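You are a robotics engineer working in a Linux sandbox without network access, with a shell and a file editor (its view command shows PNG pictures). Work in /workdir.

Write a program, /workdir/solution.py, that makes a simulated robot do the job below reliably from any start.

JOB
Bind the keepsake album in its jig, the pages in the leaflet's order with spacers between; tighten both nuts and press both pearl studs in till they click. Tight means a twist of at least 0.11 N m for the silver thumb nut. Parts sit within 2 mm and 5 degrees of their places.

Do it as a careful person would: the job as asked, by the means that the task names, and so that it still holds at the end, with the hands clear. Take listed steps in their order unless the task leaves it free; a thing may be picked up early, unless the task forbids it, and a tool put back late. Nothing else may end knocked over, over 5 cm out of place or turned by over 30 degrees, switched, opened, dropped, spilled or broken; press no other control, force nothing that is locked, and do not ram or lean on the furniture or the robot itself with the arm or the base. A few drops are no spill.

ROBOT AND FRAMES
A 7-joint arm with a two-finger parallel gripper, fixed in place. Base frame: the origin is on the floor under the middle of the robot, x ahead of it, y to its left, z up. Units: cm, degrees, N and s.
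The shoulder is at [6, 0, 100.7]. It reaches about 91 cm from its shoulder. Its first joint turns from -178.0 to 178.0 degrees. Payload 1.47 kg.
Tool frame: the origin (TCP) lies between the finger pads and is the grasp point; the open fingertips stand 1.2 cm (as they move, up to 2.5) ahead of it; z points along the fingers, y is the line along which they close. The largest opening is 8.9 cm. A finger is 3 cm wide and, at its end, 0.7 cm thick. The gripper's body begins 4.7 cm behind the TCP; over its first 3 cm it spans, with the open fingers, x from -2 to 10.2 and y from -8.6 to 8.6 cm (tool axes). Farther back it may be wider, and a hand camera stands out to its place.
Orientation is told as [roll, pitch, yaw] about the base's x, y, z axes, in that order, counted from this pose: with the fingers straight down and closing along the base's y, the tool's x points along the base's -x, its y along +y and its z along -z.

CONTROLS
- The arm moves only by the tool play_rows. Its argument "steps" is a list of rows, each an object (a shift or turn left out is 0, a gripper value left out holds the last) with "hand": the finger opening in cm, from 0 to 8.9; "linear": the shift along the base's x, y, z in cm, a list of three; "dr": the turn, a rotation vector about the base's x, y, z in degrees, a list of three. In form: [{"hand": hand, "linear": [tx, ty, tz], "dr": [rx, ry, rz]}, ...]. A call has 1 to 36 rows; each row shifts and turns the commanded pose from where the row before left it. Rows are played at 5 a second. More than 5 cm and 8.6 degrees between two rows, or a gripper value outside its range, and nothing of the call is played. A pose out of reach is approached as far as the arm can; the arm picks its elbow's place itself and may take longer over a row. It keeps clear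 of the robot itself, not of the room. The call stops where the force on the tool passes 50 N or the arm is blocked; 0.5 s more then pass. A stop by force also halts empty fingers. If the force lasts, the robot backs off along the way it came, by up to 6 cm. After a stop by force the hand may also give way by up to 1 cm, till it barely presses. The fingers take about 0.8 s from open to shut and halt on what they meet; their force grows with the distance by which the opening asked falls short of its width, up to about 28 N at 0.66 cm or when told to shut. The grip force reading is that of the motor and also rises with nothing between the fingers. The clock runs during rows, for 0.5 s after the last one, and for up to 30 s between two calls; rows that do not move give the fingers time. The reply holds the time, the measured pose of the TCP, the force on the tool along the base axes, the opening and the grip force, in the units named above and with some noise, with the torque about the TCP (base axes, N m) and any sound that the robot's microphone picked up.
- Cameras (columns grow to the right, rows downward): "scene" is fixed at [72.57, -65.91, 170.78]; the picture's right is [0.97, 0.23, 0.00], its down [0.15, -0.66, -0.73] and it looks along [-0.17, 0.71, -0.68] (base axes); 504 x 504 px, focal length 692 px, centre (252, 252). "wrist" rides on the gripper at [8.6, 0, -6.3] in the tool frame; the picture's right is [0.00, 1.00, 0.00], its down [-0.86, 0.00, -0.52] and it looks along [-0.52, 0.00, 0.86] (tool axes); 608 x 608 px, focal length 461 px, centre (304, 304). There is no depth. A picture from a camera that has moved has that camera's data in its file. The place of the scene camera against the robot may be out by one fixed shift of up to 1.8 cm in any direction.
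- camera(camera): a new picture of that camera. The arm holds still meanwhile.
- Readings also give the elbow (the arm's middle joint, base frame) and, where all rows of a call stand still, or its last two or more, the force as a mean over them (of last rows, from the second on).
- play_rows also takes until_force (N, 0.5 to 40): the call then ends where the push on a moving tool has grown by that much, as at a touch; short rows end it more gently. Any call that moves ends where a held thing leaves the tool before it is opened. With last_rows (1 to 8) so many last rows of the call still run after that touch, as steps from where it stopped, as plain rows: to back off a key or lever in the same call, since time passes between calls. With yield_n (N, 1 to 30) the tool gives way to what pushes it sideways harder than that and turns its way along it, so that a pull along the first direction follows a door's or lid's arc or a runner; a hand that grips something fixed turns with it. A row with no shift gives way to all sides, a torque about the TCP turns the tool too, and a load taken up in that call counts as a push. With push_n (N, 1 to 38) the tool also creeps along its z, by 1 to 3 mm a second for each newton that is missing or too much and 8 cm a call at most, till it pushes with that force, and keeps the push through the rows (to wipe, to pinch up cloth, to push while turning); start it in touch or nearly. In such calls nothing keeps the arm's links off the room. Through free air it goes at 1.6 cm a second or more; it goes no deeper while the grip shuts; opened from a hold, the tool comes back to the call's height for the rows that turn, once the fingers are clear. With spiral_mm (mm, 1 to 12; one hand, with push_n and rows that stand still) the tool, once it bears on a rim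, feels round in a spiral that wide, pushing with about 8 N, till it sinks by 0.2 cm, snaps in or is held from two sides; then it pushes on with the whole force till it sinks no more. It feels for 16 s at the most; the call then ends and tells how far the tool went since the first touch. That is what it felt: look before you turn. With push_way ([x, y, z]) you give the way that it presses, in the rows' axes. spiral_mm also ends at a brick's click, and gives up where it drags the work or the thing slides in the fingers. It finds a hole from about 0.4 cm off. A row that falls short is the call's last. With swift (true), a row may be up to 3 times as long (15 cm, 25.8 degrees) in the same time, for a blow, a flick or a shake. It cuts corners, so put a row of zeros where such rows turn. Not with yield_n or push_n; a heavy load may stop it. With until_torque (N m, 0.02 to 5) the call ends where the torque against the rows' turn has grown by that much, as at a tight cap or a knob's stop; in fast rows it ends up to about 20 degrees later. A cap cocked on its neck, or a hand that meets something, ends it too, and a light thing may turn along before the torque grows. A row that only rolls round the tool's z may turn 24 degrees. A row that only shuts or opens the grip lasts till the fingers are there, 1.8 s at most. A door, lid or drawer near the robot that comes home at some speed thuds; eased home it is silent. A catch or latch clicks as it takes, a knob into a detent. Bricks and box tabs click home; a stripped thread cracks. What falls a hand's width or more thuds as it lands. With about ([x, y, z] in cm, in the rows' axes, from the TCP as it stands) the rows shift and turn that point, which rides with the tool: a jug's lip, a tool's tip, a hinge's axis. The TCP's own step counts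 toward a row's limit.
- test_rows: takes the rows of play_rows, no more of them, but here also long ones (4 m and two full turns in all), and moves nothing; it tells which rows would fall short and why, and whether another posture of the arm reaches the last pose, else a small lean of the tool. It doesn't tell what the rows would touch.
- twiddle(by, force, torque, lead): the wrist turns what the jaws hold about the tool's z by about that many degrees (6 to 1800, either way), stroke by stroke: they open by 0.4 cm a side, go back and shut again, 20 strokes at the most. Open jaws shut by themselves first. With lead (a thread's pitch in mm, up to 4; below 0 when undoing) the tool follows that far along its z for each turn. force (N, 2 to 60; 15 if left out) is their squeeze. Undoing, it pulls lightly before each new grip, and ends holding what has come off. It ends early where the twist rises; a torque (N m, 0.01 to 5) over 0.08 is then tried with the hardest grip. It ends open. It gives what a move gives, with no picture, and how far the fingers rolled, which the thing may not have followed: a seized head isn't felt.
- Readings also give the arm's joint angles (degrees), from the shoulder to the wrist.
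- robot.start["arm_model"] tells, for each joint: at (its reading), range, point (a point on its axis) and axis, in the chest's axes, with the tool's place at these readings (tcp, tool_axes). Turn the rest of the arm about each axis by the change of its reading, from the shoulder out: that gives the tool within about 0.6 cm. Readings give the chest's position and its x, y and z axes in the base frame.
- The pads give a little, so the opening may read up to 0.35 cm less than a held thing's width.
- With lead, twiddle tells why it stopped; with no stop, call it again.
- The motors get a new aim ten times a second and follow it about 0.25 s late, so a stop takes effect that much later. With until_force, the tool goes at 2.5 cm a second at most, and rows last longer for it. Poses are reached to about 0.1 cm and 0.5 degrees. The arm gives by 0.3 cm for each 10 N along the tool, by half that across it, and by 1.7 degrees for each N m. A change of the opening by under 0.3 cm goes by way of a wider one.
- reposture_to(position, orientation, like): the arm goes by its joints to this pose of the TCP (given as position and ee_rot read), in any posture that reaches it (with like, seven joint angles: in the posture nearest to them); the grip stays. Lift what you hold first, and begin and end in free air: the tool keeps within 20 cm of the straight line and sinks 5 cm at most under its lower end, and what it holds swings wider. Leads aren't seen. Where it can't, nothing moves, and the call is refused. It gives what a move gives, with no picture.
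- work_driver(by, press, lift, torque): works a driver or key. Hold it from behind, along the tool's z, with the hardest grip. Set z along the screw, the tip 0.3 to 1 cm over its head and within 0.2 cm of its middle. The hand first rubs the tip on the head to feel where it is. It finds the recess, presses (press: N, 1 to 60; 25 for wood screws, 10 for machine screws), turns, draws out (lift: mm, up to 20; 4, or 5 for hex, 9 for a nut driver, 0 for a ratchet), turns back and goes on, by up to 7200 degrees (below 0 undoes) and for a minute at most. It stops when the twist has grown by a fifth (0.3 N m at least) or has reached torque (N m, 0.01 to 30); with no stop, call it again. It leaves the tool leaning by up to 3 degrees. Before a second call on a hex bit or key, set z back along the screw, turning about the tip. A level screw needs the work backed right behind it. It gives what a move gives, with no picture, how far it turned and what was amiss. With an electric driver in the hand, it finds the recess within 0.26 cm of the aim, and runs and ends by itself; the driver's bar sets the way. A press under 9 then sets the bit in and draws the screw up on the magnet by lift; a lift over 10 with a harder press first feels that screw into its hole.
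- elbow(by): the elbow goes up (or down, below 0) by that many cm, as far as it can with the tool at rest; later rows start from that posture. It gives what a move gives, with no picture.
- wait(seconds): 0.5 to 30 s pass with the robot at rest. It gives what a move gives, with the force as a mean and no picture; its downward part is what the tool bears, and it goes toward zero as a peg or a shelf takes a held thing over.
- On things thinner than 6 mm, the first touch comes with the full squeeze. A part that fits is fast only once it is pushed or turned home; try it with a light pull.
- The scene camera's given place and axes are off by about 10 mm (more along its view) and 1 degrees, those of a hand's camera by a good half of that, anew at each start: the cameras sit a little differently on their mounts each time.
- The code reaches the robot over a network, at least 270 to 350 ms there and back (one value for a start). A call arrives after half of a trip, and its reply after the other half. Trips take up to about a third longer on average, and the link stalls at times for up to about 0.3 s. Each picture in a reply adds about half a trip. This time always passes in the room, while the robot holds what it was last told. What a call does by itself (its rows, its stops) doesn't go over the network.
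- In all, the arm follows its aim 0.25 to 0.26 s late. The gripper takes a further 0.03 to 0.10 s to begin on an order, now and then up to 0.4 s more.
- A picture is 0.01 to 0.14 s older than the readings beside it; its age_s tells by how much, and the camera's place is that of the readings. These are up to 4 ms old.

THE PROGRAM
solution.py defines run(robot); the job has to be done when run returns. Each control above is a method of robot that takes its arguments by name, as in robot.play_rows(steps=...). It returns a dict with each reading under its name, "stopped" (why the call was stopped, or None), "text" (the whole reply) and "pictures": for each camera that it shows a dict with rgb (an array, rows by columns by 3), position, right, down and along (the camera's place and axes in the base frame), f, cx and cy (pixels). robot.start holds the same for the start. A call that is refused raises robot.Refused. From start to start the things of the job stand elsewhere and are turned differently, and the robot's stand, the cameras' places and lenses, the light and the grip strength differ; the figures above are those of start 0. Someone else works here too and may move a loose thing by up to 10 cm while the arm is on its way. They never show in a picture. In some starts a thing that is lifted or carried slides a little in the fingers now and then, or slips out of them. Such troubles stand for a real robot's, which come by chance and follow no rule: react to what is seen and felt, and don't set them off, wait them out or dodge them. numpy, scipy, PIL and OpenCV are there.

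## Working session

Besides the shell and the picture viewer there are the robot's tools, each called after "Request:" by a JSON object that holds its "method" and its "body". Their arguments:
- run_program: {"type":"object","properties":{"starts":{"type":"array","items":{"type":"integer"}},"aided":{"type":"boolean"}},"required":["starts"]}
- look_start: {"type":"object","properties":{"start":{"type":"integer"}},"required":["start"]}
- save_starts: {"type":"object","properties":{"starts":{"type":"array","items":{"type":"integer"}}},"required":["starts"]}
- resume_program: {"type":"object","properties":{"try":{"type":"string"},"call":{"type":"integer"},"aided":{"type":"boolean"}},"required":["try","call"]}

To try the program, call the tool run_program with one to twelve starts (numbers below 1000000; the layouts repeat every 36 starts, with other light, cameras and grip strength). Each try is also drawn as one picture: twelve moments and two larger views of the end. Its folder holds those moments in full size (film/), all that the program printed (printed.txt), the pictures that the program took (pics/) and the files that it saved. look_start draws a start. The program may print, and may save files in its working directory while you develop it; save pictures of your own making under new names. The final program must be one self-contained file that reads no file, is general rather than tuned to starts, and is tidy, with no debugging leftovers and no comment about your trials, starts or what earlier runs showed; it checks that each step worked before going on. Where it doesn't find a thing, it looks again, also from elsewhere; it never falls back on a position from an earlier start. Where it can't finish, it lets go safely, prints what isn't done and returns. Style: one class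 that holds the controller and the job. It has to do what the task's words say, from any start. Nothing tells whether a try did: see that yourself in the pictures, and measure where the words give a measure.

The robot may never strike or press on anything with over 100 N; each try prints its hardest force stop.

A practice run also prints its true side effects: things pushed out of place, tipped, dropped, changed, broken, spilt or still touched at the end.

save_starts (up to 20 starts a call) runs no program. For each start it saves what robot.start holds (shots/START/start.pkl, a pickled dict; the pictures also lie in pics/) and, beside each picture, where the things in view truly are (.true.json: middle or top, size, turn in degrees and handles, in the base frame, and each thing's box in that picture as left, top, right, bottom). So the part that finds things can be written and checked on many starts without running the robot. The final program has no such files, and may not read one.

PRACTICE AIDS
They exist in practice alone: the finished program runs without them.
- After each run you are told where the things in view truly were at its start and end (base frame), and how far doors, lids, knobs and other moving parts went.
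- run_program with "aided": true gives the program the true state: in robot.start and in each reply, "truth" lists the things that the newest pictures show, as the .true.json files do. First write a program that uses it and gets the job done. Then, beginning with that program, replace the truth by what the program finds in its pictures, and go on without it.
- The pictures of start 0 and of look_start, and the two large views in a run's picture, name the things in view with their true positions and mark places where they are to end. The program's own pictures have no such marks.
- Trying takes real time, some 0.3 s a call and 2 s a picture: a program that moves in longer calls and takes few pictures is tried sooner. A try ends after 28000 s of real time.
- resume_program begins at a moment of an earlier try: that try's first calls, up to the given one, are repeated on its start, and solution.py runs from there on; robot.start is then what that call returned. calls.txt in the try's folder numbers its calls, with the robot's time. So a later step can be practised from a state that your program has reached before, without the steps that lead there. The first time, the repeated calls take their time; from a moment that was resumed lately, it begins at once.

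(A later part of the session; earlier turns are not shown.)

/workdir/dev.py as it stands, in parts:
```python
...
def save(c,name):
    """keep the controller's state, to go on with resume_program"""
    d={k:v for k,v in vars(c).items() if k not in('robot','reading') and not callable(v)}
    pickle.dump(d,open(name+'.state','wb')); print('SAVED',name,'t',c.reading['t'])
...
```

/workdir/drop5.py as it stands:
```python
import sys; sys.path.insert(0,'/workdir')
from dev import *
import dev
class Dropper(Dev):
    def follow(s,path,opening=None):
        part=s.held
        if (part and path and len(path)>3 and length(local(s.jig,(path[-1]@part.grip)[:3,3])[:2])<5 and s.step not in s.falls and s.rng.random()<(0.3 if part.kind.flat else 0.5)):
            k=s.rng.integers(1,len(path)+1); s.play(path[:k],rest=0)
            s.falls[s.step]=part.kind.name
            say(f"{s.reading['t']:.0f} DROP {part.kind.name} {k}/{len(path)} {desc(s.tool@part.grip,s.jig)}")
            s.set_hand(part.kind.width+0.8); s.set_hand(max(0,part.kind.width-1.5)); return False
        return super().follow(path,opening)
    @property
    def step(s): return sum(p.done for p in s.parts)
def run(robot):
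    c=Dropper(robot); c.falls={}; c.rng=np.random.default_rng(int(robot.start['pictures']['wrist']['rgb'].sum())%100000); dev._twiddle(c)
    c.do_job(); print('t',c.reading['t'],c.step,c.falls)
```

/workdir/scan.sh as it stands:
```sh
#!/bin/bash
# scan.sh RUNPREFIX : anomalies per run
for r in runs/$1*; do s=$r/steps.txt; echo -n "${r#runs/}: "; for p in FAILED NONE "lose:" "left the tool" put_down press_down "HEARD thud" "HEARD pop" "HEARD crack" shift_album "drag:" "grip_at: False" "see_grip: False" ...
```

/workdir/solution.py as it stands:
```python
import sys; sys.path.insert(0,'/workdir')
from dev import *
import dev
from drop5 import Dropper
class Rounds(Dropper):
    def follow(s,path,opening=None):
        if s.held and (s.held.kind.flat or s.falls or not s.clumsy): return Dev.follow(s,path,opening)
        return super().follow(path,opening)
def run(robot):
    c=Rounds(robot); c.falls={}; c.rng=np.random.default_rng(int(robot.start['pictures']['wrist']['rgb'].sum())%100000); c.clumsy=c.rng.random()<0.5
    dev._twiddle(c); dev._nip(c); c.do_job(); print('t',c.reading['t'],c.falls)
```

```bash
cd /workdir; cp fallback2.py solution.py; for r in runs/059*; do echo $r; grep -h -E "NIP|HEARD|DROP" $r/log.txt | cut -c1-200; done; ./scan.sh 059
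```

```text
runs/059_start252
1358 NIP -3.6 0.15 False [0] 3 12 [6] 12 [3] 8 7 8 13 [8] 8 11 8 12 [9] 12 [8] 9 14 [7] 10 8 9 9 9 [-30.0, 34.0]
1478 NIP -3.6 0.145 False [1] -4 13 [7] 12 [8] 9 4 6 3 4 7 14 [8] 12 [9] 16 [10] 15 [9] 16 [8] 9 18 [9] 13 [8] 15 [10] 15 [9] [-43.0, 33.0]
1610 NIP -3.6 0.135 False [0] 11 13 [8] 10 [8] 13 [10] 15 [8] 12 [9] 11 [9] 15 [9] 13 [9] 11 [8] 8 15 [8] 7 4 6 11 [7] 10 [9] 9 17 [8] [-52.0, 33.0]
1750 NIP -3.6 0.125 False [-0] -4 5 9 [5] 11 [9] 13 [9] 11 [8] 16 [7] 12 [8] 16 [9] 15 [8] 10 [6] 11 [7] 10 [6] 9 [5] 9 [7] 12 [7] 5 5 2 [-62.0, 33.0]
1882 NIP -3.6 0.12 False [0] -3 6 12 [8] 7 3 4 8 [8] 12 [7] 15 [9] 18 [8] 16 [9] 16 [10] 10 [7] 12 [8] 15 [7] 13 [7] 10 [8] 12 [6] 7 [-68.0, 34.0]
2035 NIP -3.6 0.115 False [-1] 1 9 [5] 11 [9] 7 [8] 7 [8] 7 [5] 3 3 8 [3] 12 [8] 12 [8] 15 [9] 19 [10] 13 [8] 14 [9] 11 [8] 16 [7] 12 [9] 11 [8] [-76.0, 33.0]
runs/059_start271
1271 NIP -3.6 0.15 False [-0] 2 6 4 6 9 5 0 5 10 7 12 [2] 8 10 13 [7] 10 11 [8] 14 [7] 14 [7] 16 [9] [-87.0, -18.0]
1400 NIP -3.6 0.145 False [-1] 0 6 15 [7] 9 14 [7] 21 [4] 17 [9] 14 [7] 20 [6] 16 [8] 15 [8] 16 [9] 15 [6] 13 [7] 8 12 [6] 12 [4] 4 7 [-101.0, -19.0]
1510 NIP -3.6 0.135 False [0] 2 10 [6] 8 8 5 3 1 11 [6] 9 14 [8] 13 [8] 15 [9] 15 [7] 18 [8] 8 14 [6] 13 [7] 11 [6] 8 [-108.0, -19.0]
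1639 NIP -3.6 0.125 False [-1] 0 12 [9] 7 12 [9] 11 [8] 9 [7] 4 3 2 3 11 [7] 12 [6] 13 [9] 14 [9] 14 [8] 17 [8] 18 [7] 11 [8] 14 [11] [-114.0, -18.0]
1773 NIP -3.6 0.12 False [-0] 1 17 [10] 14 [8] 20 [8] 5 10 [9] 10 [8] 12 [7] 11 [9] 10 [9] 9 [4] 4 4 -1 7 8 [9] 18 [10] 18 [10] 19 [9] [-122.0, -18.0]
1842 NIP -3.6 0.115 True [-1] -1 7 [5] 16 [8] 14 [9] 16 [9] 14 [7] 17 [11] [-126.0, -19.0]
1927 NIP 3.6 0.15 False [-1] 7 9 6 9 5 5 1 4 1 6 12 [5] 11 [5] 10 10 11 [5] 10 12 [7] 16 [6] 12 [8] [-126.0, -39.0]
2018 NIP 3.6 0.145 False [2] -1 4 7 14 [7] 14 [7] 15 [6] 17 [9] 16 [7] 12 20 [9] 10 13 [7] 9 7 6 7 2 0 -2 [-125.0, -48.0]
2134 NIP 3.6 0.135 False [1] 0 8 6 8 3 10 11 [5] 15 [7] 16 [8] 17 [8] 16 [8] 16 [9] 15 [8] 15 [7] 13 [6] 12 [9] 12 [8] 6 8 [-125.0, -53.0]
2277 NIP 3.6 0.125 False [-1] 1 11 [7] 8 [6] 11 [5] 10 [4] 2 4 7 9 [5] 12 [6] 17 [9] 15 [10] 16 [9] 13 [10] 13 [8] 14 [10] 13 [6] 8 [7] 9 [7] [-125.0, -60.0]
2406 NIP 3.6 0.12 False [-0] -3 14 [7] 11 [7] 13 [7] 12 [5] 6 7 9 [5] 7 1 7 11 [7] 15 [8] 16 [8] 18 [8] 18 [9] 13 [8] 13 [6] 15 [7] [-125.0, -67.0]
2474 NIP 3.6 0.115 True [-0] -1 20 [7] 19 [8] 16 [7] 18 [8] 13 [9] 11 [12] [-125.0, -70.0]
2534.4 HEARD snap
2622.1 HEARD snap
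2623.8 HEARD pop
2632.8 HEARD snap
2741 NIP -3.6 0.15 False [0] -3 4 5 11 15 [8] 15 [10] 17 [9] 18 [10] 14 [7] 10 15 [7] 14 [8] 15 [6] 10 7 8 4 -1 5 [-130.0, -70.0]
2864 NIP -3.6 0.145 False [-1] -2 7 5 -1 7 13 [7] 19 [8] 17 [9] 19 [9] 14 [10] 17 [7] 17 [9] 11 [11] 12 [8] 12 [6] 11 [6] 13 [7] 9 5 [-135.0, -70.0]
2994 NIP -3.6 0.135 False [0] 2 8 6 3 3 2 10 [4] 13 [10] 20 [8] 18 [9] 18 [10] 14 [8] 18 [9] 16 [3] 15 [8] 15 [9] 10 [6] 12 [8] 11 [6] [-140.0, -70.0]
3124 NIP -3.6 0.125 False [-0] 4 14 [9] 12 [7] 13 [8] 7 6 4 -1 7 17 [9] 15 [9] 16 [11] 14 [11] 17 [9] 12 [10] 16 [9] 16 [8] 14 [9] 11 [9] [-144.0, -70.0]
3247 NIP -3.6 0.12 False [0] 3 14 [10] 13 [11] 12 [9] 8 10 [7] 8 7 5 -1 8 14 [10] 17 [10] 18 [10] 19 [10] 22 [10] 16 [10] 16 [9] 13 [10] [-150.0, -70.0]
3383 NIP -3.6 0.115 True [-0] 3 15 [9] 18 [10] 14 [10] 12 [10] 11 [7] 13 [6] 12 [9] 12 [5] 8 [8] 5 2 3 10 [8] 9 [9] 25 [10] 16 [9] 19 [13] [-154.0, -70.0]
3474 NIP 3.6 0.15 False [1] 3 11 15 [8] 16 [9] 15 [7] 18 [8] 13 [7] 14 [9] 11 5 10 8 5 0 1 5 11 11 14 [6] [-154.0, -76.0]
3577 NIP 3.6 0.145 False [0] 3 0 8 14 [9] 13 [7] 19 [10] 19 [9] 13 [8] 13 [8] 15 [6] 10 15 [7] 7 9 9 6 4 5 11 [8] [-154.0, -81.0]
3695 NIP 3.6 0.135 False [-0] 1 7 0 3 13 [7] 7 17 [11] 17 [9] 14 [7] 15 [9] 12 [9] 16 [8] 16 [8] 10 [7] 15 [8] 10 [8] 3 5 0 [-154.0, -86.0]
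3811 NIP 3.6 0.125 False [2] -4 7 10 4 -1 3 11 [8] 12 [9] 16 [10] 21 [9] 19 [9] 19 [9] 14 [9] 12 [8] 12 [9] 12 [8] 6 11 [12] 6 [-153.0, -90.0]
3947 NIP 3.6 0.12 False [-0] 2 13 [9] 8 [7] 8 [6] 6 1 1 4 9 [7] 13 [10] 19 [10] 17 [10] 19 [10] 17 [10] 15 [7] 13 [9] 19 [9] 11 [9] 10 [5] [-154.0, -94.0]
4020 NIP 3.6 0.115 True [-1] 0 14 [7] 13 [8] 8 [8] 10 [5] 6 2 5 -2 7 [6] 14 [11] [-154.0, -95.0]
runs/059_start272
1377 NIP -3.6 0.15 False [0] 4 12 [8] 9 15 [8] 23 [7] 16 [8] 21 [8] 17 [8] 11 [8] 14 [8] 14 [7] 14 [6] 16 [9] 10 8 3 6 4 1 [13.0, 112.0]
1487 NIP -3.6 0.145 False [0] -3 4 6 1 3 9 13 [6] 15 [7] 21 [8] 11 [9] 14 [8] 15 [7] 12 [7] 13 [6] 9 11 [7] 6 9 9 [7.0, 111.0]
1607 NIP -3.6 0.135 False [0] 2 10 [5] 12 [7] 5 5 0 0 2 7 16 [10] 14 [7] 12 [12] 14 [8] 12 [8] 14 [8] 13 [9] 12 [6] 13 [8] 9 [1.0, 118.0]
1741 NIP -3.6 0.125 False [1] 1 15 [10] 14 [7] 12 [8] 12 [7] 10 [6] 4 5 4 -1 7 16 [7] 14 [9] 19 [10] 21 [9] 18 [7] 17 [8] 14 [6] 11 [7] [-6.0, 138.0]
1868 NIP -3.6 0.12 False [0] 3 18 [7] 17 [6] 12 [6] 14 [9] 11 [8] 11 [7] 9 [7] 11 [4] 7 6 8 6 0 4 10 [5] 13 [7] 20 [8] 19 [11] [-14.0, 164.0]
1995 NIP -3.6 0.115 False [1] 2 10 [7] 14 [10] 11 [7] 23 [9] 15 [10] 21 [6] 18 [8] 13 [7] 10 [9] 13 [7] 8 8 10 [2] 8 6 -1 4 10 [6] [-20.0, -179.0]
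runs/059_start273
1307 NIP -3.6 0.15 False [-1] -5 0 3 9 10 [5] 13 [4] 15 [8] 14 [7] 15 [8] 16 [6] 12 [5] 11 [7] 12 [6] 8 11 [4] 4 7 4 4 [80.0, -168.0]
1387 NIP -3.6 0.145 False [0] 0 8 8 -2 1 -1 -7 9 10 19 [6] 13 [6] 20 [7] 13 [7] 10 10 6 11 [6] 7 1 [74.0, -168.0]
1488 NIP -3.6 0.135 False [1] 3 6 12 [6] 9 8 -1 -2 -3 1 4 11 [8] 11 [6] 15 [9] 10 18 [8] 13 [7] 12 [6] 13 [6] 9 [68.0, -168.0]
1616 NIP -3.6 0.125 False [0] 1 15 [7] 13 [7] 13 [6] 12 [7] 8 11 [7] 11 [6] 4 3 1 -5 5 10 [5] 10 [9] 16 [6] 13 [8] 14 [6] 12 [7] [62.0, -168.0]
1758 NIP -3.6 0.12 False [-1] 0 14 [7] 11 [8] 14 [8] 15 [6] 11 [8] 13 [8] 13 [5] 12 [8] 13 [7] 11 [4] 8 [0] 0 -1 4 3 10 [6] 14 [9] 15 [8] [57.0, -166.0]
1872 NIP -3.6 0.115 False [1] -1 7 13 [7] 11 [8] 14 [8] 21 [7] 14 [8] 16 [9] 14 [9] 11 [8] 10 [7] 11 [7] 5 5 6 0 -2 1 8 [53.0, -166.0]
runs/059_start274
1277 NIP -3.6 0.15 False [1] -5 3 2 5 12 [5] 11 12 [6] 12 [5] 11 18 [6] 11 13 [8] 13 [7] 13 [7] 11 10 10 9 6 [3.0, 146.0]
1386 NIP -3.6 0.145 False [1] 4 15 [7] 10 11 10 2 5 4 -1 9 14 [7] 15 [7] 12 [7] 15 [9] 19 [9] 16 [7] 15 [7] 12 [8] 14 [7] [-4.0, 146.0]
1510 NIP -3.6 0.135 False [-0] 0 15 [8] 14 [7] 11 [10] 8 11 [9] 11 [7] 10 [7] 10 [6] 9 3 -4 0 10 [6] 12 [8] 9 16 [7] 14 [8] 14 [9] [-11.0, 146.0]
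1652 NIP -3.6 0.125 False [-1] 0 11 [7] 13 [9] 15 [8] 15 [9] 11 [12] 19 [8] 14 [8] 12 [7] 15 [11] 8 [7] 12 [9] 8 [7] 7 8 [3] -1 0 8 [8] 14 [9] [-19.0, 146.0]
1780 NIP -3.6 0.12 False [1] -3 2 2 12 [6] 11 [9] 16 [11] 12 [9] 13 [10] 16 [8] 11 [8] 16 [11] 17 [8] 11 [11] 12 [11] 9 12 [8] 11 [6] 6 0 [-27.0, 147.0]
1902 NIP -3.6 0.115 False [0] 0 6 7 9 [5] -1 -1 5 12 [9] 16 [10] 16 [8] 15 [9] 14 [9] 13 [10] 15 [7] 12 [10] 15 [9] 12 [8] 10 [9] 7 [-32.0, 147.0]
runs/059_start275
1272 NIP -3.6 0.15 False [-0] -1 7 5 5 -2 -4 8 10 8 11 [6] 14 [6] 17 [7] 10 16 [5] 10 11 [4] 9 9 10 [-144.0, 14.0]
1359 NIP -3.6 0.145 False [-0] 3 10 8 11 [4] 5 9 4 3 0 -4 4 5 11 [7] 13 [8] 13 [7] 15 [7] 13 [6] 6 10 [-151.0, 14.0]
1446 NIP -3.6 0.135 False [-1] 6 13 [7] 8 7 10 [7] 10 [6] 6 8 4 0 4 4 1 -1F5 8 8 11 [6] 10 [8] 11 [7] [-158.0, 14.0]
1540 NIP -3.6 0.125 False [1] -5 7 13 [6] 15 [8] 14 [6] 7 13 [8] 13 [5] 13 [7] 13 [6] 5 8 8 4 2 2 2 8 9 [-163.0, 15.0]
1640 NIP -3.6 0.12 False [-0] -1 -1 6 7 13 [8] 15 [8] 17 [8] 7 12 [9] 16 [8] 9 [6] 12 [7] 12 [6] 6 6 4 5 1 4 [-168.0, 15.0]
1747 NIP -3.6 0.115 False [0] -1 8 [1] 0 0 3 7 6 16 [10] 15 [9] 9 [6] 10 [7] 9 [6] 11 [5] 10 [7] 12 [8] 6 6 5 5 [-172.0, 15.0]
runs/059_start276
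1235 NIP -3.6 0.15 True [-1] -7 0 6 17 [14] [93.0, 133.0]
1319 NIP 3.6 0.15 False [0] -1 1 4 -2 3 9 10 13 [8] 18 [7] 14 [6] 16 [7] 11 [5] 12 [7] 10 10 7 4 3 1 [92.0, 129.0]
1403 NIP 3.6 0.145 False [1] 6 9 -1 8 -4 -1 6 10 12 [6] 15 [6] 23 [6] 15 [6] 13 [9] 13 [7] 11 8 7 7 4 [92.0, 126.0]
1502 NIP 3.6 0.135 False [-0] -3 7 9 1 3 3 -1 1 7 13 [6] 15 [8] 12 [9] 13 [7] 13 [10] 12 [7] 14 [7] 8 5 10 [6] [93.0, 123.0]
1621 NIP 3.6 0.125 False [0] -5 11 [6] 12 [8] 10 [7] 5 6 -1 -2 3 5 13 [9] 8 11 [9] 13 [8] 16 [8] 16 [8] 11 [7] 9 [9] 9 [5] [93.0, 120.0]
1746 NIP 3.6 0.12 False [0] 5 11 [9] 10 [7] 10 [8] 11 [4] 6 2 2 -1 -1 3 13 [7] 15 [7] 22 [8] 14 [9] 11 [7] 13 [8] 14 [7] 12 [8] [93.0, 117.0]
1876 NIP 3.6 0.115 False [-1] 4 10 [9] 11 [9] 16 [7] 9 [7] 7 [6] 7 [5] 0 1 -1 -1 0 13 [4] 8 [6] 12 [4] 15 [9] 16 [7] 15 [8] 18 [9] [93.0, 114.0]
runs/059_start277
755 DROP thumb nut 13/14 [-4.03 -0.01  7.87] yaw 45.1 tilt [-0. -0.]
1467 NIP -3.6 0.15 False [0] -1 8 4 6 3 -2 2 9 9 11 [5] 8 6 8 10 9 7 7 5 -2 [5.0, -168.0]
1525 NIP -3.6 0.145 False [0] -1 8 8 5 5 -3 2 0 7 5 14 [6] 5 14 [8] 10 10 9 8 4 3 [0.0, -168.0]
1608 NIP -3.6 0.135 False [-1] 5 11 [6] 6 7 6 1 3 -2 -1 2 8 9 [4] 13 [6] 10 [6] 9 [7] 9 [6] 8 7 6 [-4.0, -168.0]
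1711 NIP -3.6 0.125 False [-1] 4 8 [7] 8 [5] 8 [3] 6 7 6 2 4 -4 -2 5 7 9 [7] 9 [6] 10 [6] 11 [5] 9 [6] 11 [7] [-8.0, -168.0]
1830 NIP -3.6 0.12 False [-0] 3 13 [8] 7 7 11 [7] 12 [4] 8 [6] 8 [6] 7 4 9 [3] 4 -4 -3 9 [4] 11 [7] 10 [8] 15 [7] 13 [8] [-13.0, -167.0]
1939 NIP -3.6 0.115 False [-0] 0 8 [7] 10 [5] 9 [5] 6 13 [8] 10 [6] 6 8 [5] 8 [6] 8 [6] 6 7 4 1 1 3 9 [5] 8 [6] [-17.0, -167.0]
059_start252: lose:=1; grip_at: False=2; slide_rest=2; 
059_start271: HEARD pop=1; 
059_start272: lose:=1; slide_rest=2; 
059_start273: 
059_start274: lose:=1; grip_at: False=1; 
059_start275: 
059_start276: lose:=1; grip_at: False=1; 
059_start277: lose:=3; insert: False=1; tighten: False=1; swivel: True=1; slide_rest=2; 
```

```bash
cd /workdir; cmp solution.py fallback2.py && echo same; wc solution.py; ls; python3 -c "import ast;ast.parse(open('solution.py').read());print('ok')"; grep -nE "open\(|imwrite|np\.save|pickle|truth|np\.load" solution.py
```

```text
same
  1875  12845 105972 solution.py
JJ.pkl
__pycache__
base.py
build.sh
cal.py
col.py
dev.py
drop.py
drop2.py
drop3.py
drop4.py
drop5.py
e1.py
ed.py
exp1.py
exp2.py
exp3.py
exp4.py
fallback1.py
fallback2.py
fing.py
fr.py
j1.py
last.sh
lastdrop.sh
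main.py
main_old.py
mont.py
nip.py
old_main.py
pics
pop.py
runs
scan.sh
shots
solution.py
src
st.sh
start0
t1.py
t10.py
t11.py
t12.py
t13.py
t14.py
t15.py
t16.py
t17.py
t18.py
t19.py
t2.py
t20.py
t21.py
t22.py
t23.py
t24.py
t25.py
t26.py
t3.py
t30.py
t31.py
t32.py
t33.py
t34.py
t35.py
t4.py
t40.py
t41.py
t42.py
t43.py
t44.py
t45.py
t46.py
t47.py
t48.py
t49.py
t5.py
t50.py
t51.py
t52.py
t53.py
t54.py
t55.py
t56.py
t57.py
t6.py
t7.py
t8.py
t9.py
tab.py
tab2.py
truth.py
undo.py
v
whole.py
ok
```

```bash
cd /workdir; ls runs | tail -15; ls runs/*051* | head -30; grep -nE "#|\"\"\"" solution.py | grep -iE "trial|start [0-9]|earlier run|debug|todo|tried|practice|run [0-9]" ; grep -nE "^class |^def " solution.py; grep -n "print(" solution.py
```

```text
055_start267
055_start268
055_start269
055_start270
056_start253
057_start253
058_start253
059_start252
059_start271
059_start272
059_start273
059_start274
059_start275
059_start276
059_start277
runs/051_start1010:
calls.txt
film
film.png
pics
printed.txt
solution.py

runs/051_start1011:
calls.txt
film
film.png
pics
printed.txt
solution.py

runs/051_start1012:
calls.txt
film
film.png
pics
printed.txt
solution.py

runs/051_start1013:
calls.txt
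film
film.png
pics
printed.txt
22:def pose(axes=np.eye(3), place=(0, 0, 0)):
28:def shift(x=0, y=0, z=0):
32:def turn(vector):
37:def turn_between(axes, goal):
41:def nudge(frame, step):
46:def carry(frame, points):
50:def local(frame, points):
54:def moved(frame, vector):
58:def length(vector):
62:def unit(vector):
66:def bearing(vector):
70:def angle(one, other):
74:def swing(start, goal):
79:def crossing(eyes, points):
86:def lattice(*axes):
90:def box(frame, *spans):
96:def corners(solid):
100:def gap(ones, others):
136:def plate(name, colour, size, holes=(), relief=0.0, rails=()):
155:def turned(name, profile, rims, brass=(0, 0)):
172:def new_part(kind, frame, doubt):
205:class Unfinished(Exception):
209:class AlbumBinder:
1874:def run(robot):
1865:            print("The album is bound.")
1867:            print(f"Stopped, since {trouble}. Not done: {', '.join(name for name, _ in steps)}.")
1871:            print(f"The hand could not be cleared, since {trouble}.")
```

```bash
cd /workdir; for d in $(ls -d runs/*051*/* runs/*051* 2>/dev/null); do [ -f $d/printed.txt ] && { echo "== $d"; cat $d/printed.txt | tail -8; ls $d | tr '\n' ' '; echo; }; done | head -120
```

```text
== runs/051_start1010
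The album is bound.
calls.txt film film.png pics printed.txt solution.py 
== runs/051_start1011
The album is bound.
calls.txt film film.png pics printed.txt solution.py 
== runs/051_start1012
The album is bound.
calls.txt film film.png pics printed.txt solution.py 
== runs/051_start1013
The album is bound.
calls.txt film film.png pics printed.txt solution.py 
== runs/051_start1014
The album is bound.
calls.txt film film.png pics printed.txt solution.py 
== runs/051_start1015
The album is bound.
calls.txt film film.png pics printed.txt solution.py 
== runs/051_start1016
The album is bound.
calls.txt film film.png pics printed.txt solution.py 
== runs/051_start1017
The album is bound.
calls.txt film film.png pics printed.txt solution.py 
== runs/051_start1018
The album is bound.
calls.txt film film.png pics printed.txt solution.py 
== runs/051_start1019
The album is bound.
calls.txt film film.png pics printed.txt solution.py 
== runs/051_start1020
The album is bound.
calls.txt film film.png pics printed.txt solution.py 
== runs/051_start1021
The album is bound.
calls.txt film film.png pics printed.txt solution.py 
```

```bash
cd /workdir; cmp solution.py runs/051_start1010/solution.py && echo "identical to run 051"; ls runs | grep -E "start10(2[2-9]|3[0-9])"; uptime
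```

```text
identical to run 051
 21:20:51 up  8:41,  0 users,  load average: 0.03, 0.08, 0.04
```

Request:
{"method": "run_program", "body": {"starts": [2034,2039,2044,2049]}}

```text
start 2034: the program ran to its end; ended at 1394 s after 530 calls; force stops 0; side effects: none; picture: runs/060_start2034/film.png
truly, at the start (base frame, cm): spacer strip middle [35.6, 34.9, 75.8], turned -40.0 degrees; pink page middle [74.1, 11.3, 75.9], turned -49.0 degrees; spacer strip middle [38.2, 38.0, 75.8], turned -40.0 degrees; yellow page middle [71.3, 26.9, 75.9], turned -49.0 degrees; spacer strip middle [40.8, 41.0, 75.8], turned -40.0 degrees; green page middle [67.9, 5.9, 75.9], turned -49.0 degrees; spacer strip middle [43.3, 44.1, 75.8], turned -40.0 degrees; blue page middle [65.1, 21.5, 75.9], turned -49.0 degrees; spacer strip middle [45.9, 47.2, 75.8], turned -40.0 degrees; purple page middle [59.0, 16.1, 75.9], turned -49.0 degrees; spacer strip middle [48.5, 50.2, 75.8], turned -40.0 degrees; front cover middle [85.0, 14.2, 75.8], turned 108.0 degrees; silver thumb nut middle [23.4, 44.6, 74.5], turned -28.0 degrees; pearl stud middle [49.2, 28.8, 74.8], turned 36.0 degrees; silver thumb nut middle [30.4, 51.6, 74.5], turned 158.0 degrees; pearl stud middle [26.6, 49.6, 74.8], turned 40.0 degrees
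truly, at the end (base frame, cm): pink page middle [55.9, 35.7, 75.7], turned -45.0 degrees; yellow page middle [55.9, 35.8, 76.3], turned -45.0 degrees; green page middle [55.9, 35.8, 76.9], turned -45.0 degrees; blue page middle [55.9, 35.8, 77.6], turned -45.0 degrees; purple page middle [55.8, 35.8, 78.2], turned -45.0 degrees; front cover middle [55.9, 35.8, 78.7], turned -45.0 degrees; silver thumb nut middle [54.6, 39.6, 79.4], turned -147.0 degrees; pearl stud middle [52.5, 38.0, 79.4], turned 65.0 degrees; silver thumb nut middle [59.8, 34.6, 79.4], turned 24.0 degrees; pearl stud middle [58.0, 32.5, 79.4], turned 39.0 degrees; back cover middle [55.9, 35.8, 77.2], turned -45.0 degrees; spacer rest middle [39.7, 44.6, 74.8], turned -40.0 degrees; page rest middle [69.5, 16.5, 74.8], turned -49.0 degrees
The album is bound.

start 2039: the program ran to its end; ended at 1344 s after 516 calls; force stops 0; side effects: none; picture: runs/060_start2039/film.png
truly, at the start (base frame, cm): spacer strip middle [37.8, 34.0, 75.8], turned -45.0 degrees; pink page middle [77.6, 6.5, 75.9], turned -52.0 degrees; spacer strip middle [40.7, 36.8, 75.8], turned -45.0 degrees; yellow page middle [75.6, 22.2, 75.9], turned -52.0 degrees; spacer strip middle [43.5, 39.7, 75.8], turned -45.0 degrees; green page middle [71.1, 1.4, 75.9], turned -52.0 degrees; spacer strip middle [46.3, 42.5, 75.8], turned -45.0 degrees; blue page middle [69.1, 17.1, 75.9], turned -52.0 degrees; spacer strip middle [49.1, 45.3, 75.8], turned -45.0 degrees; purple page middle [62.7, 12.1, 75.9], turned -52.0 degrees; spacer strip middle [52.0, 48.2, 75.8], turned -45.0 degrees; front cover middle [88.2, 15.3, 75.1], turned 178.0 degrees; silver thumb nut middle [39.2, 56.2, 74.5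], turned 147.0 degrees; pearl stud middle [47.1, 27.7, 74.8], turned 18.0 degrees; silver thumb nut middle [33.2, 49.6, 74.5], turned -38.0 degrees; pearl stud middle [50.8, 23.4, 74.8], turned 81.0 degrees
truly, at the end (base frame, cm): pink page middle [59.3, 32.2, 75.7], turned -45.0 degrees; spacer strip middle [60.7, 33.6, 75.8], turned -45.0 degrees; yellow page middle [59.4, 32.2, 76.3], turned -45.0 degrees; green page middle [59.4, 32.3, 76.9], turned -45.0 degrees; blue page middle [59.3, 32.3, 77.6], turned -45.0 degrees; purple page middle [59.3, 32.3, 78.2], turned -45.0 degrees; front cover middle [59.3, 32.3, 78.7], turned -45.0 degrees; silver thumb nut middle [63.2, 31.0, 79.4], turned 126.0 degrees; pearl stud middle [56.0, 34.5, 79.4], turned 48.0 degrees; silver thumb nut middle [58.1, 36.2, 79.4], turned -156.0 degrees; pearl stud middle [61.5, 28.9, 79.4], turned 51.0 degrees; back cover middle [59.3, 32.3, 77.2], turned -45.0 degrees; spacer rest middle [42.7, 43.3, 74.8], turned -45.0 degrees
The album is bound.

start 2044: the program ran to its end; ended at 1555 s after 588 calls; force stops 0; side effects: none; picture: runs/060_start2044/film.png
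truly, at the start (base frame, cm): spacer strip middle [33.8, 24.8, 75.8], turned -46.0 degrees; pink page middle [75.0, -6.2, 75.9], turned -47.0 degrees; spacer strip middle [36.7, 27.6, 75.8], turned -46.0 degrees; yellow page middle [71.7, 9.3, 75.9], turned -47.0 degrees; spacer strip middle [39.6, 30.4, 75.8], turned -46.0 degrees; green page middle [69.7, -13.1, 75.9], turned 147.0 degrees; spacer strip middle [42.5, 33.1, 75.8], turned -46.0 degrees; blue page middle [65.7, 3.7, 75.9], turned -47.0 degrees; spacer strip middle [45.4, 35.9, 75.8], turned -46.0 degrees; purple page middle [57.5, 1.0, 75.9], turned 148.0 degrees; spacer strip middle [48.3, 38.7, 75.8], turned -46.0 degrees; front cover middle [89.3, 1.3, 74.2], turned -72.0 degrees; silver thumb nut middle [43.3, 20.0, 74.5], turned -3.0 degrees; pearl stud middle [50.2, 50.6, 74.8], turned 136.0 degrees; silver thumb nut middle [56.9, 55.4, 74.5], turned -106.0 degrees; pearl stud middle [39.4, 17.3, 74.8], turned 69.0 degrees
truly, at the end (base frame, cm): spacer strip middle [57.3, 22.9, 75.2], turned -44.0 degrees; pink page middle [56.0, 21.6, 75.7], turned -44.0 degrees; spacer strip middle [57.2, 23.0, 78.2], turned -45.0 degrees; yellow page middle [55.9, 21.6, 76.3], turned -44.0 degrees; spacer strip middle [57.2, 23.0, 75.8], turned -44.0 degrees; green page middle [55.9, 21.6, 76.9], turned -44.0 degrees; blue page middle [55.9, 21.6, 77.6], turned -45.0 degrees; purple page middle [55.9, 21.7, 78.2], turned -45.0 degrees; spacer strip middle [57.2, 23.0, 77.6], turned -45.0 degrees; front cover middle [55.9, 21.7, 78.7], turned -45.0 degrees; silver thumb nut middle [54.7, 25.5, 79.4], turned -162.0 degrees; pearl stud middle [58.1, 18.3, 79.4], turned 137.0 degrees; silver thumb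 nut middle [59.8, 20.4, 79.4], turned -8.0 degrees; pearl stud middle [52.6, 23.8, 79.4], turned 90.0 degrees; spacer rest middle [38.9, 34.0, 74.8], turned -46.0 degrees; back cover middle [55.9, 21.6, 77.2], turned -45.0 degrees
The album is bound.

start 2049: the program ran to its end; ended at 1329 s after 479 calls; force stops 0; side effects: none; picture: runs/060_start2049/film.png
truly, at the start (base frame, cm): spacer strip middle [30.8, 34.0, 75.8], turned -45.0 degrees; pink page middle [68.7, 8.4, 75.9], turned -51.0 degrees; spacer strip middle [33.6, 36.8, 75.8], turned -45.0 degrees; yellow page middle [66.5, 24.2, 75.9], turned -51.0 degrees; spacer strip middle [36.4, 39.7, 75.8], turned -45.0 degrees; green page middle [62.3, 3.3, 75.9], turned -51.0 degrees; spacer strip middle [39.2, 42.5, 75.8], turned -45.0 degrees; blue page middle [60.1, 19.0, 75.9], turned -51.0 degrees; spacer strip middle [42.1, 45.3, 75.8], turned -45.0 degrees; purple page middle [53.8, 13.9, 75.9], turned -51.0 degrees; spacer strip middle [44.9, 48.2, 75.8], turned -45.0 degrees; front cover middle [78.5, 16.5, 74.9], turned -142.0 degrees; silver thumb nut middle [42.5, 29.9, 74.5], turned 11.0 degrees; pearl stud middle [54.1, 40.3, 74.8], turned 31.0 degrees; silver thumb nut middle [29.5, 53.5, 74.5], turned 109.0 degrees; pearl stud middle [43.9, 24.1, 74.8], turned -162.0 degrees
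truly, at the end (base frame, cm): pink page middle [52.3, 32.2, 75.7], turned -45.0 degrees; yellow page middle [52.3, 32.2, 76.3], turned -45.0 degrees; green page middle [52.3, 32.2, 76.9], turned -45.0 degrees; blue page middle [52.3, 32.2, 77.6], turned -45.0 degrees; purple page middle [52.3, 32.3, 78.2], turned -46.0 degrees; front cover middle [52.3, 32.3, 78.7], turned -45.0 degrees; silver thumb nut middle [51.1, 36.1, 79.4], turned -87.0 degrees; pearl stud middle [54.4, 28.9, 79.4], turned -104.0 degrees; silver thumb nut middle [56.2, 31.0, 79.4], turned -39.0 degrees; pearl stud middle [48.9, 34.4, 79.4], turned -132.0 degrees; back cover middle [52.3, 32.2, 77.2], turned -45.0 degrees; spacer rest middle [35.6, 43.3, 74.8], turned -45.0 degrees; page rest middle [64.4, 13.7, 74.8], turned -51.0 degrees; album leaflet middle [68.3, 44.9, 87.3], turned -45.0 degrees
The album is bound.
```

View /workdir/runs/060_start2049/film.png

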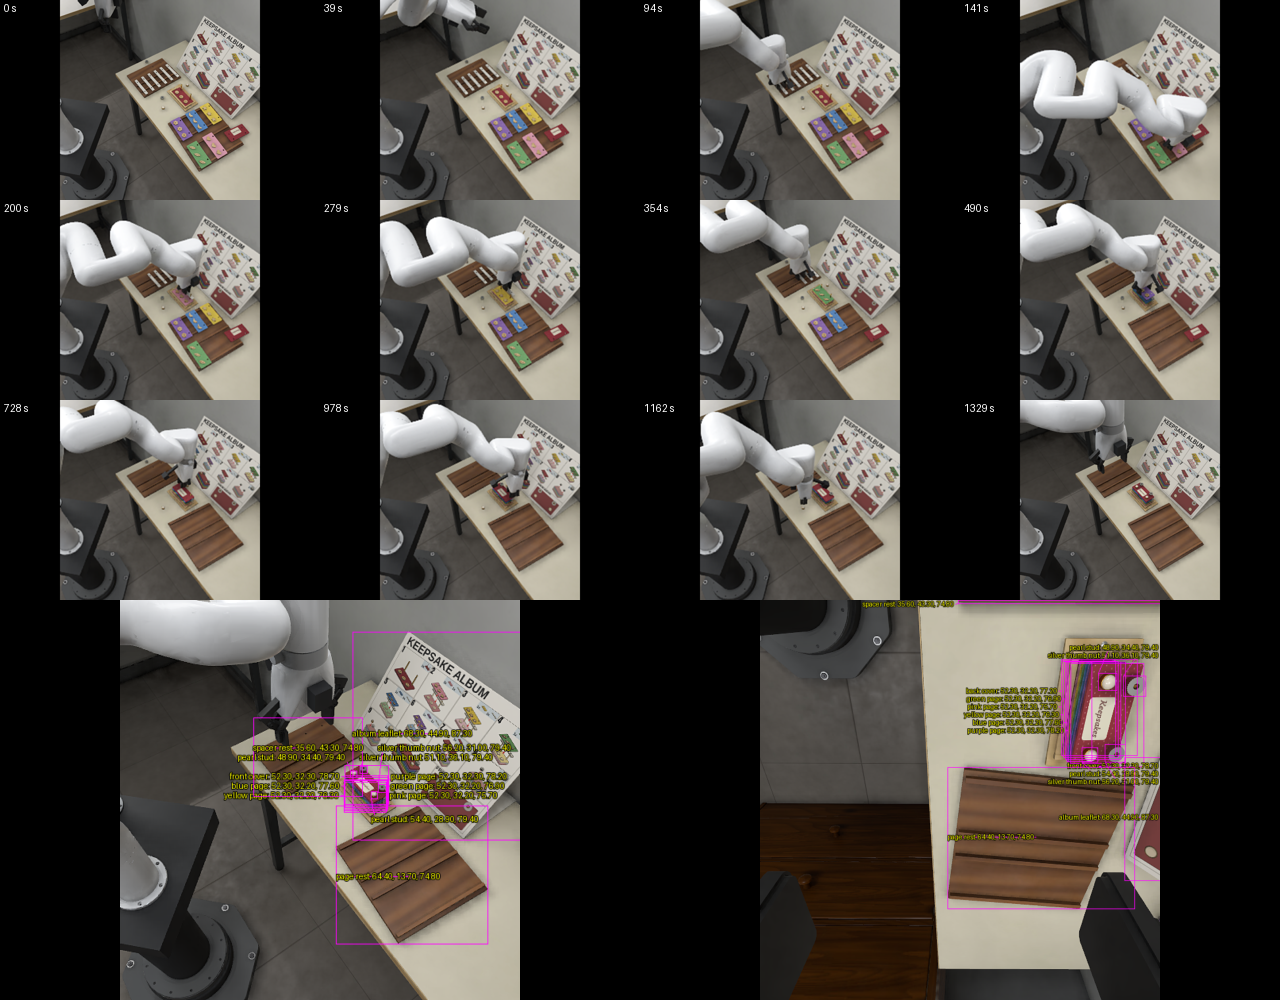

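View /workdir/runs/060_start2044/film.png

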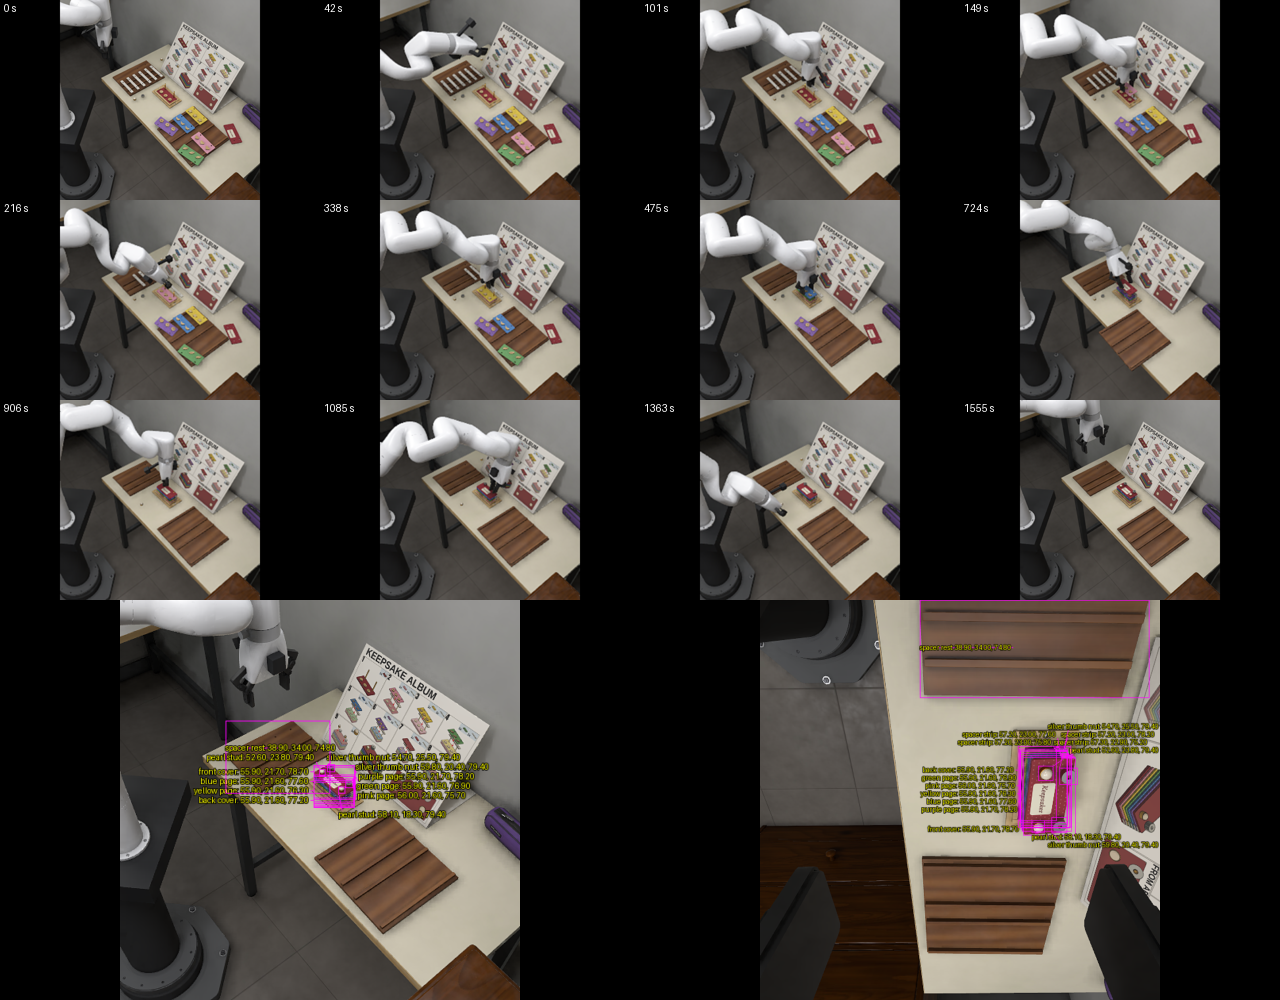

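View /workdir/runs/060_start2039/film.png

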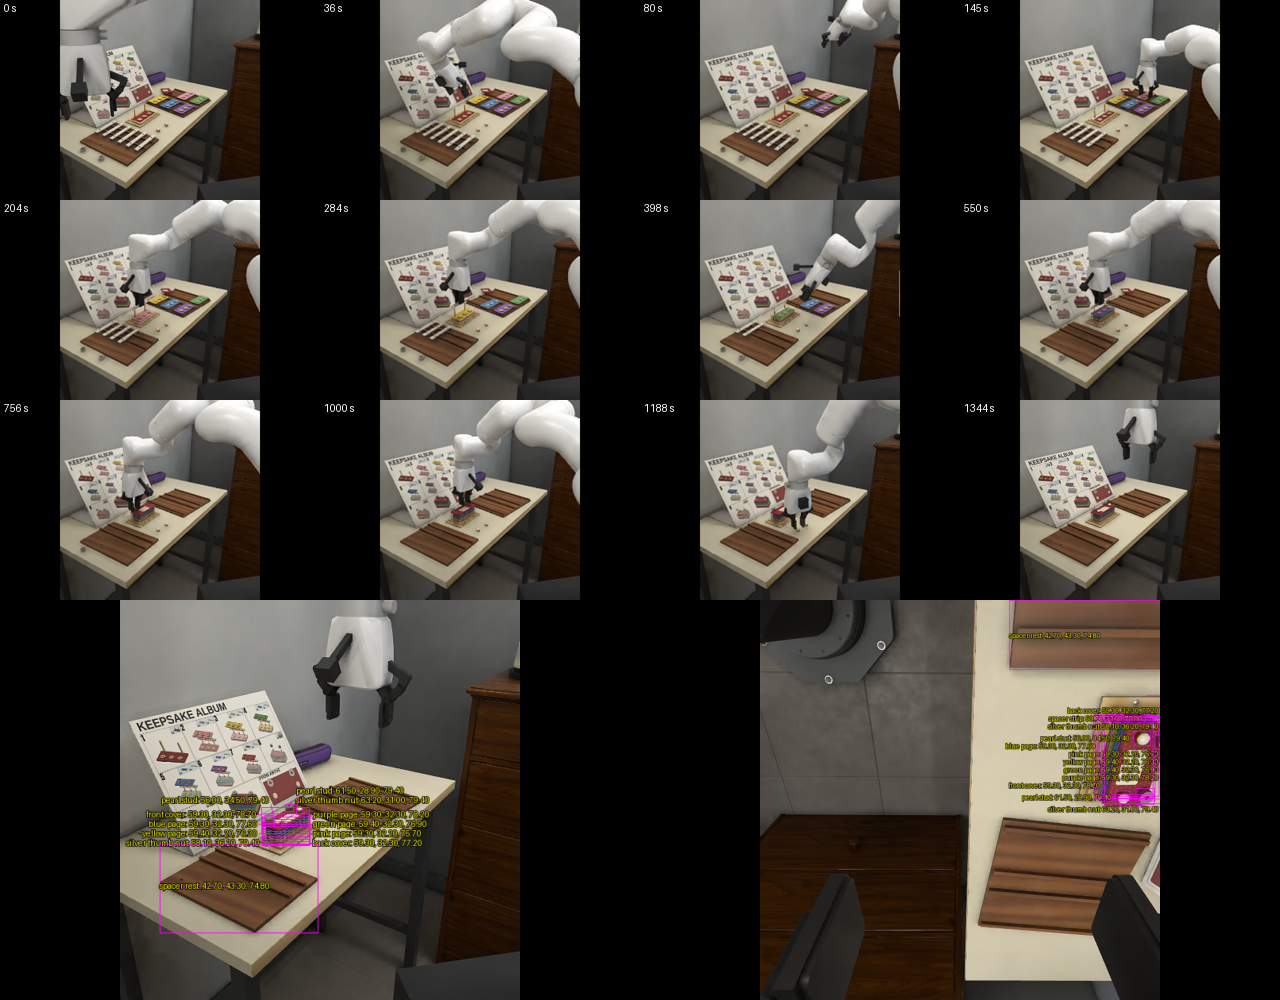

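View /workdir/runs/060_start2034/film.png

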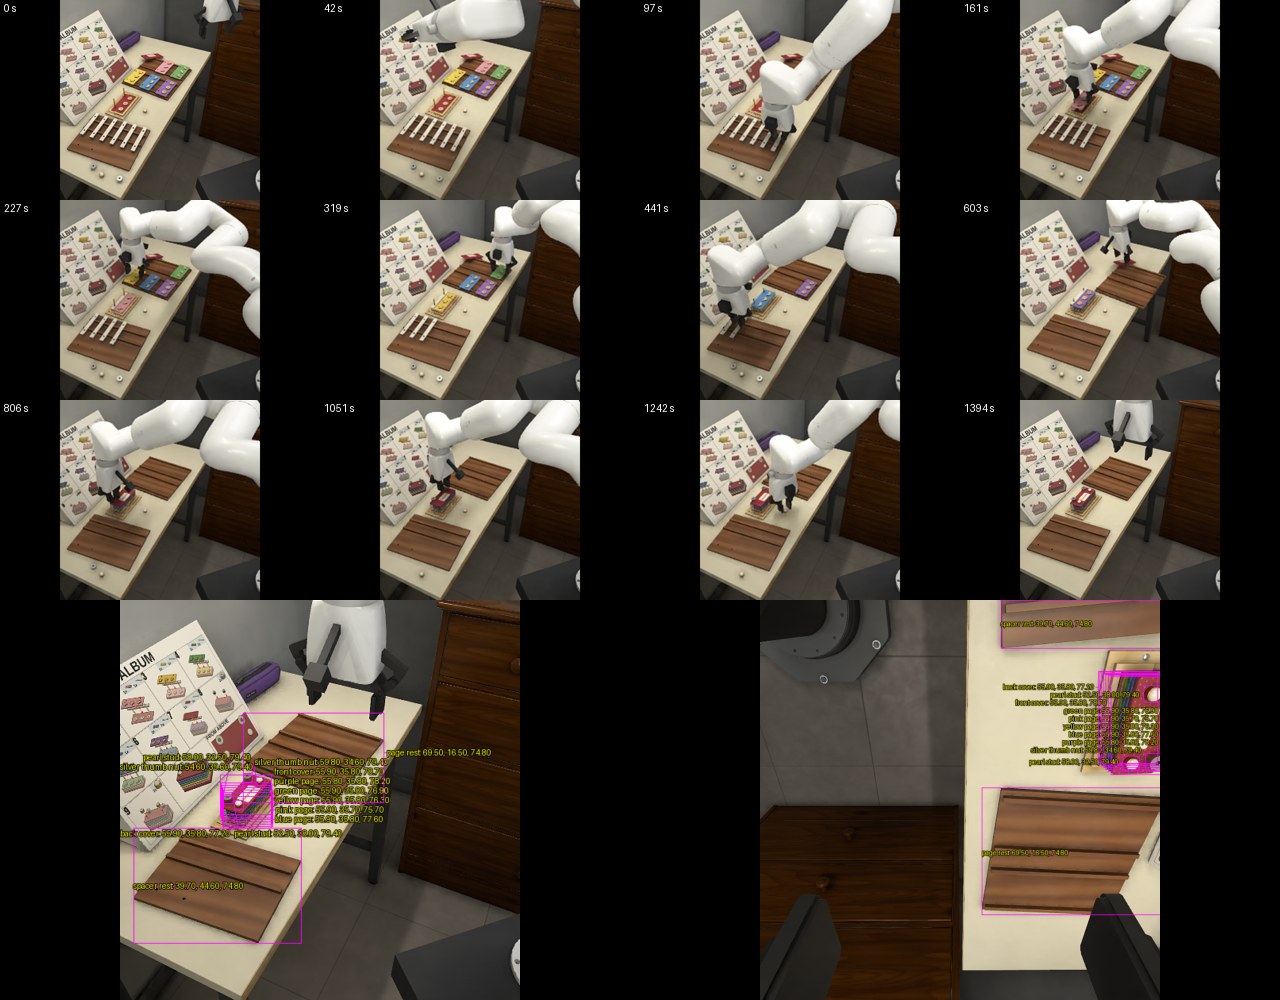

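```bash
cd /workdir; cmp solution.py runs/060_start2034/solution.py && echo same; tail -3 runs/060_start2034/calls.txt | cut -c1-250; for d in runs/060_* runs/051_*; do echo "$d twiddle $(grep -c twiddle $d/calls.txt) thud $(grep -ci thud $d/calls.txt) click $(grep -ci click $d/calls.txt) calls $(wc -l < $d/calls.txt)"; done
```

```text
same
528 1388.5 s elbow
529 1389.5 s play_rows
530 1393.9 s reposture_to
runs/060_start2034 twiddle 8 thud 0 click 0 calls 530
runs/060_start2039 twiddle 8 thud 0 click 0 calls 516
runs/060_start2044 twiddle 8 thud 0 click 0 calls 588
runs/060_start2049 twiddle 8 thud 0 click 0 calls 479
runs/051_start1010 twiddle 8 thud 0 click 0 calls 537
runs/051_start1011 twiddle 8 thud 0 click 0 calls 516
runs/051_start1012 twiddle 7 thud 0 click 0 calls 544
runs/051_start1013 twiddle 8 thud 0 click 0 calls 480
runs/051_start1014 twiddle 9 thud 0 click 0 calls 680
runs/051_start1015 twiddle 8 thud 0 click 0 calls 511
runs/051_start1016 twiddle 8 thud 0 click 0 calls 577
runs/051_start1017 twiddle 8 thud 0 click 0 calls 539
runs/051_start1018 twiddle 8 thud 0 click 0 calls 571
runs/051_start1019 twiddle 8 thud 0 click 0 calls 489
runs/051_start1020 twiddle 8 thud 0 click 0 calls 667
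runs/051_start1021 twiddle 7 thud 0 click 0 calls 498
```

```bash
cd /workdir; ls runs/060_start2044/film; python3 -c "
from PIL import Image; import glob
f=sorted(glob.glob('runs/060_start2044/film/*'))
ims=[Image.open(f[i]).convert('RGB').resize((504,504)) for i in (0,7,11)]
m=Image.new('RGB',(1512,504))
for i,x in enumerate(ims): m.paste(x,(504*i,0))
m.save('v/rest2044.png')"
```

```text
00_0s.png
01_42s.png
02_101s.png
03_149s.png
04_216s.png
05_338s.png
06_475s.png
07_724s.png
08_906s.png
09_1085s.png
10_1363s.png
11_1555s.png
```

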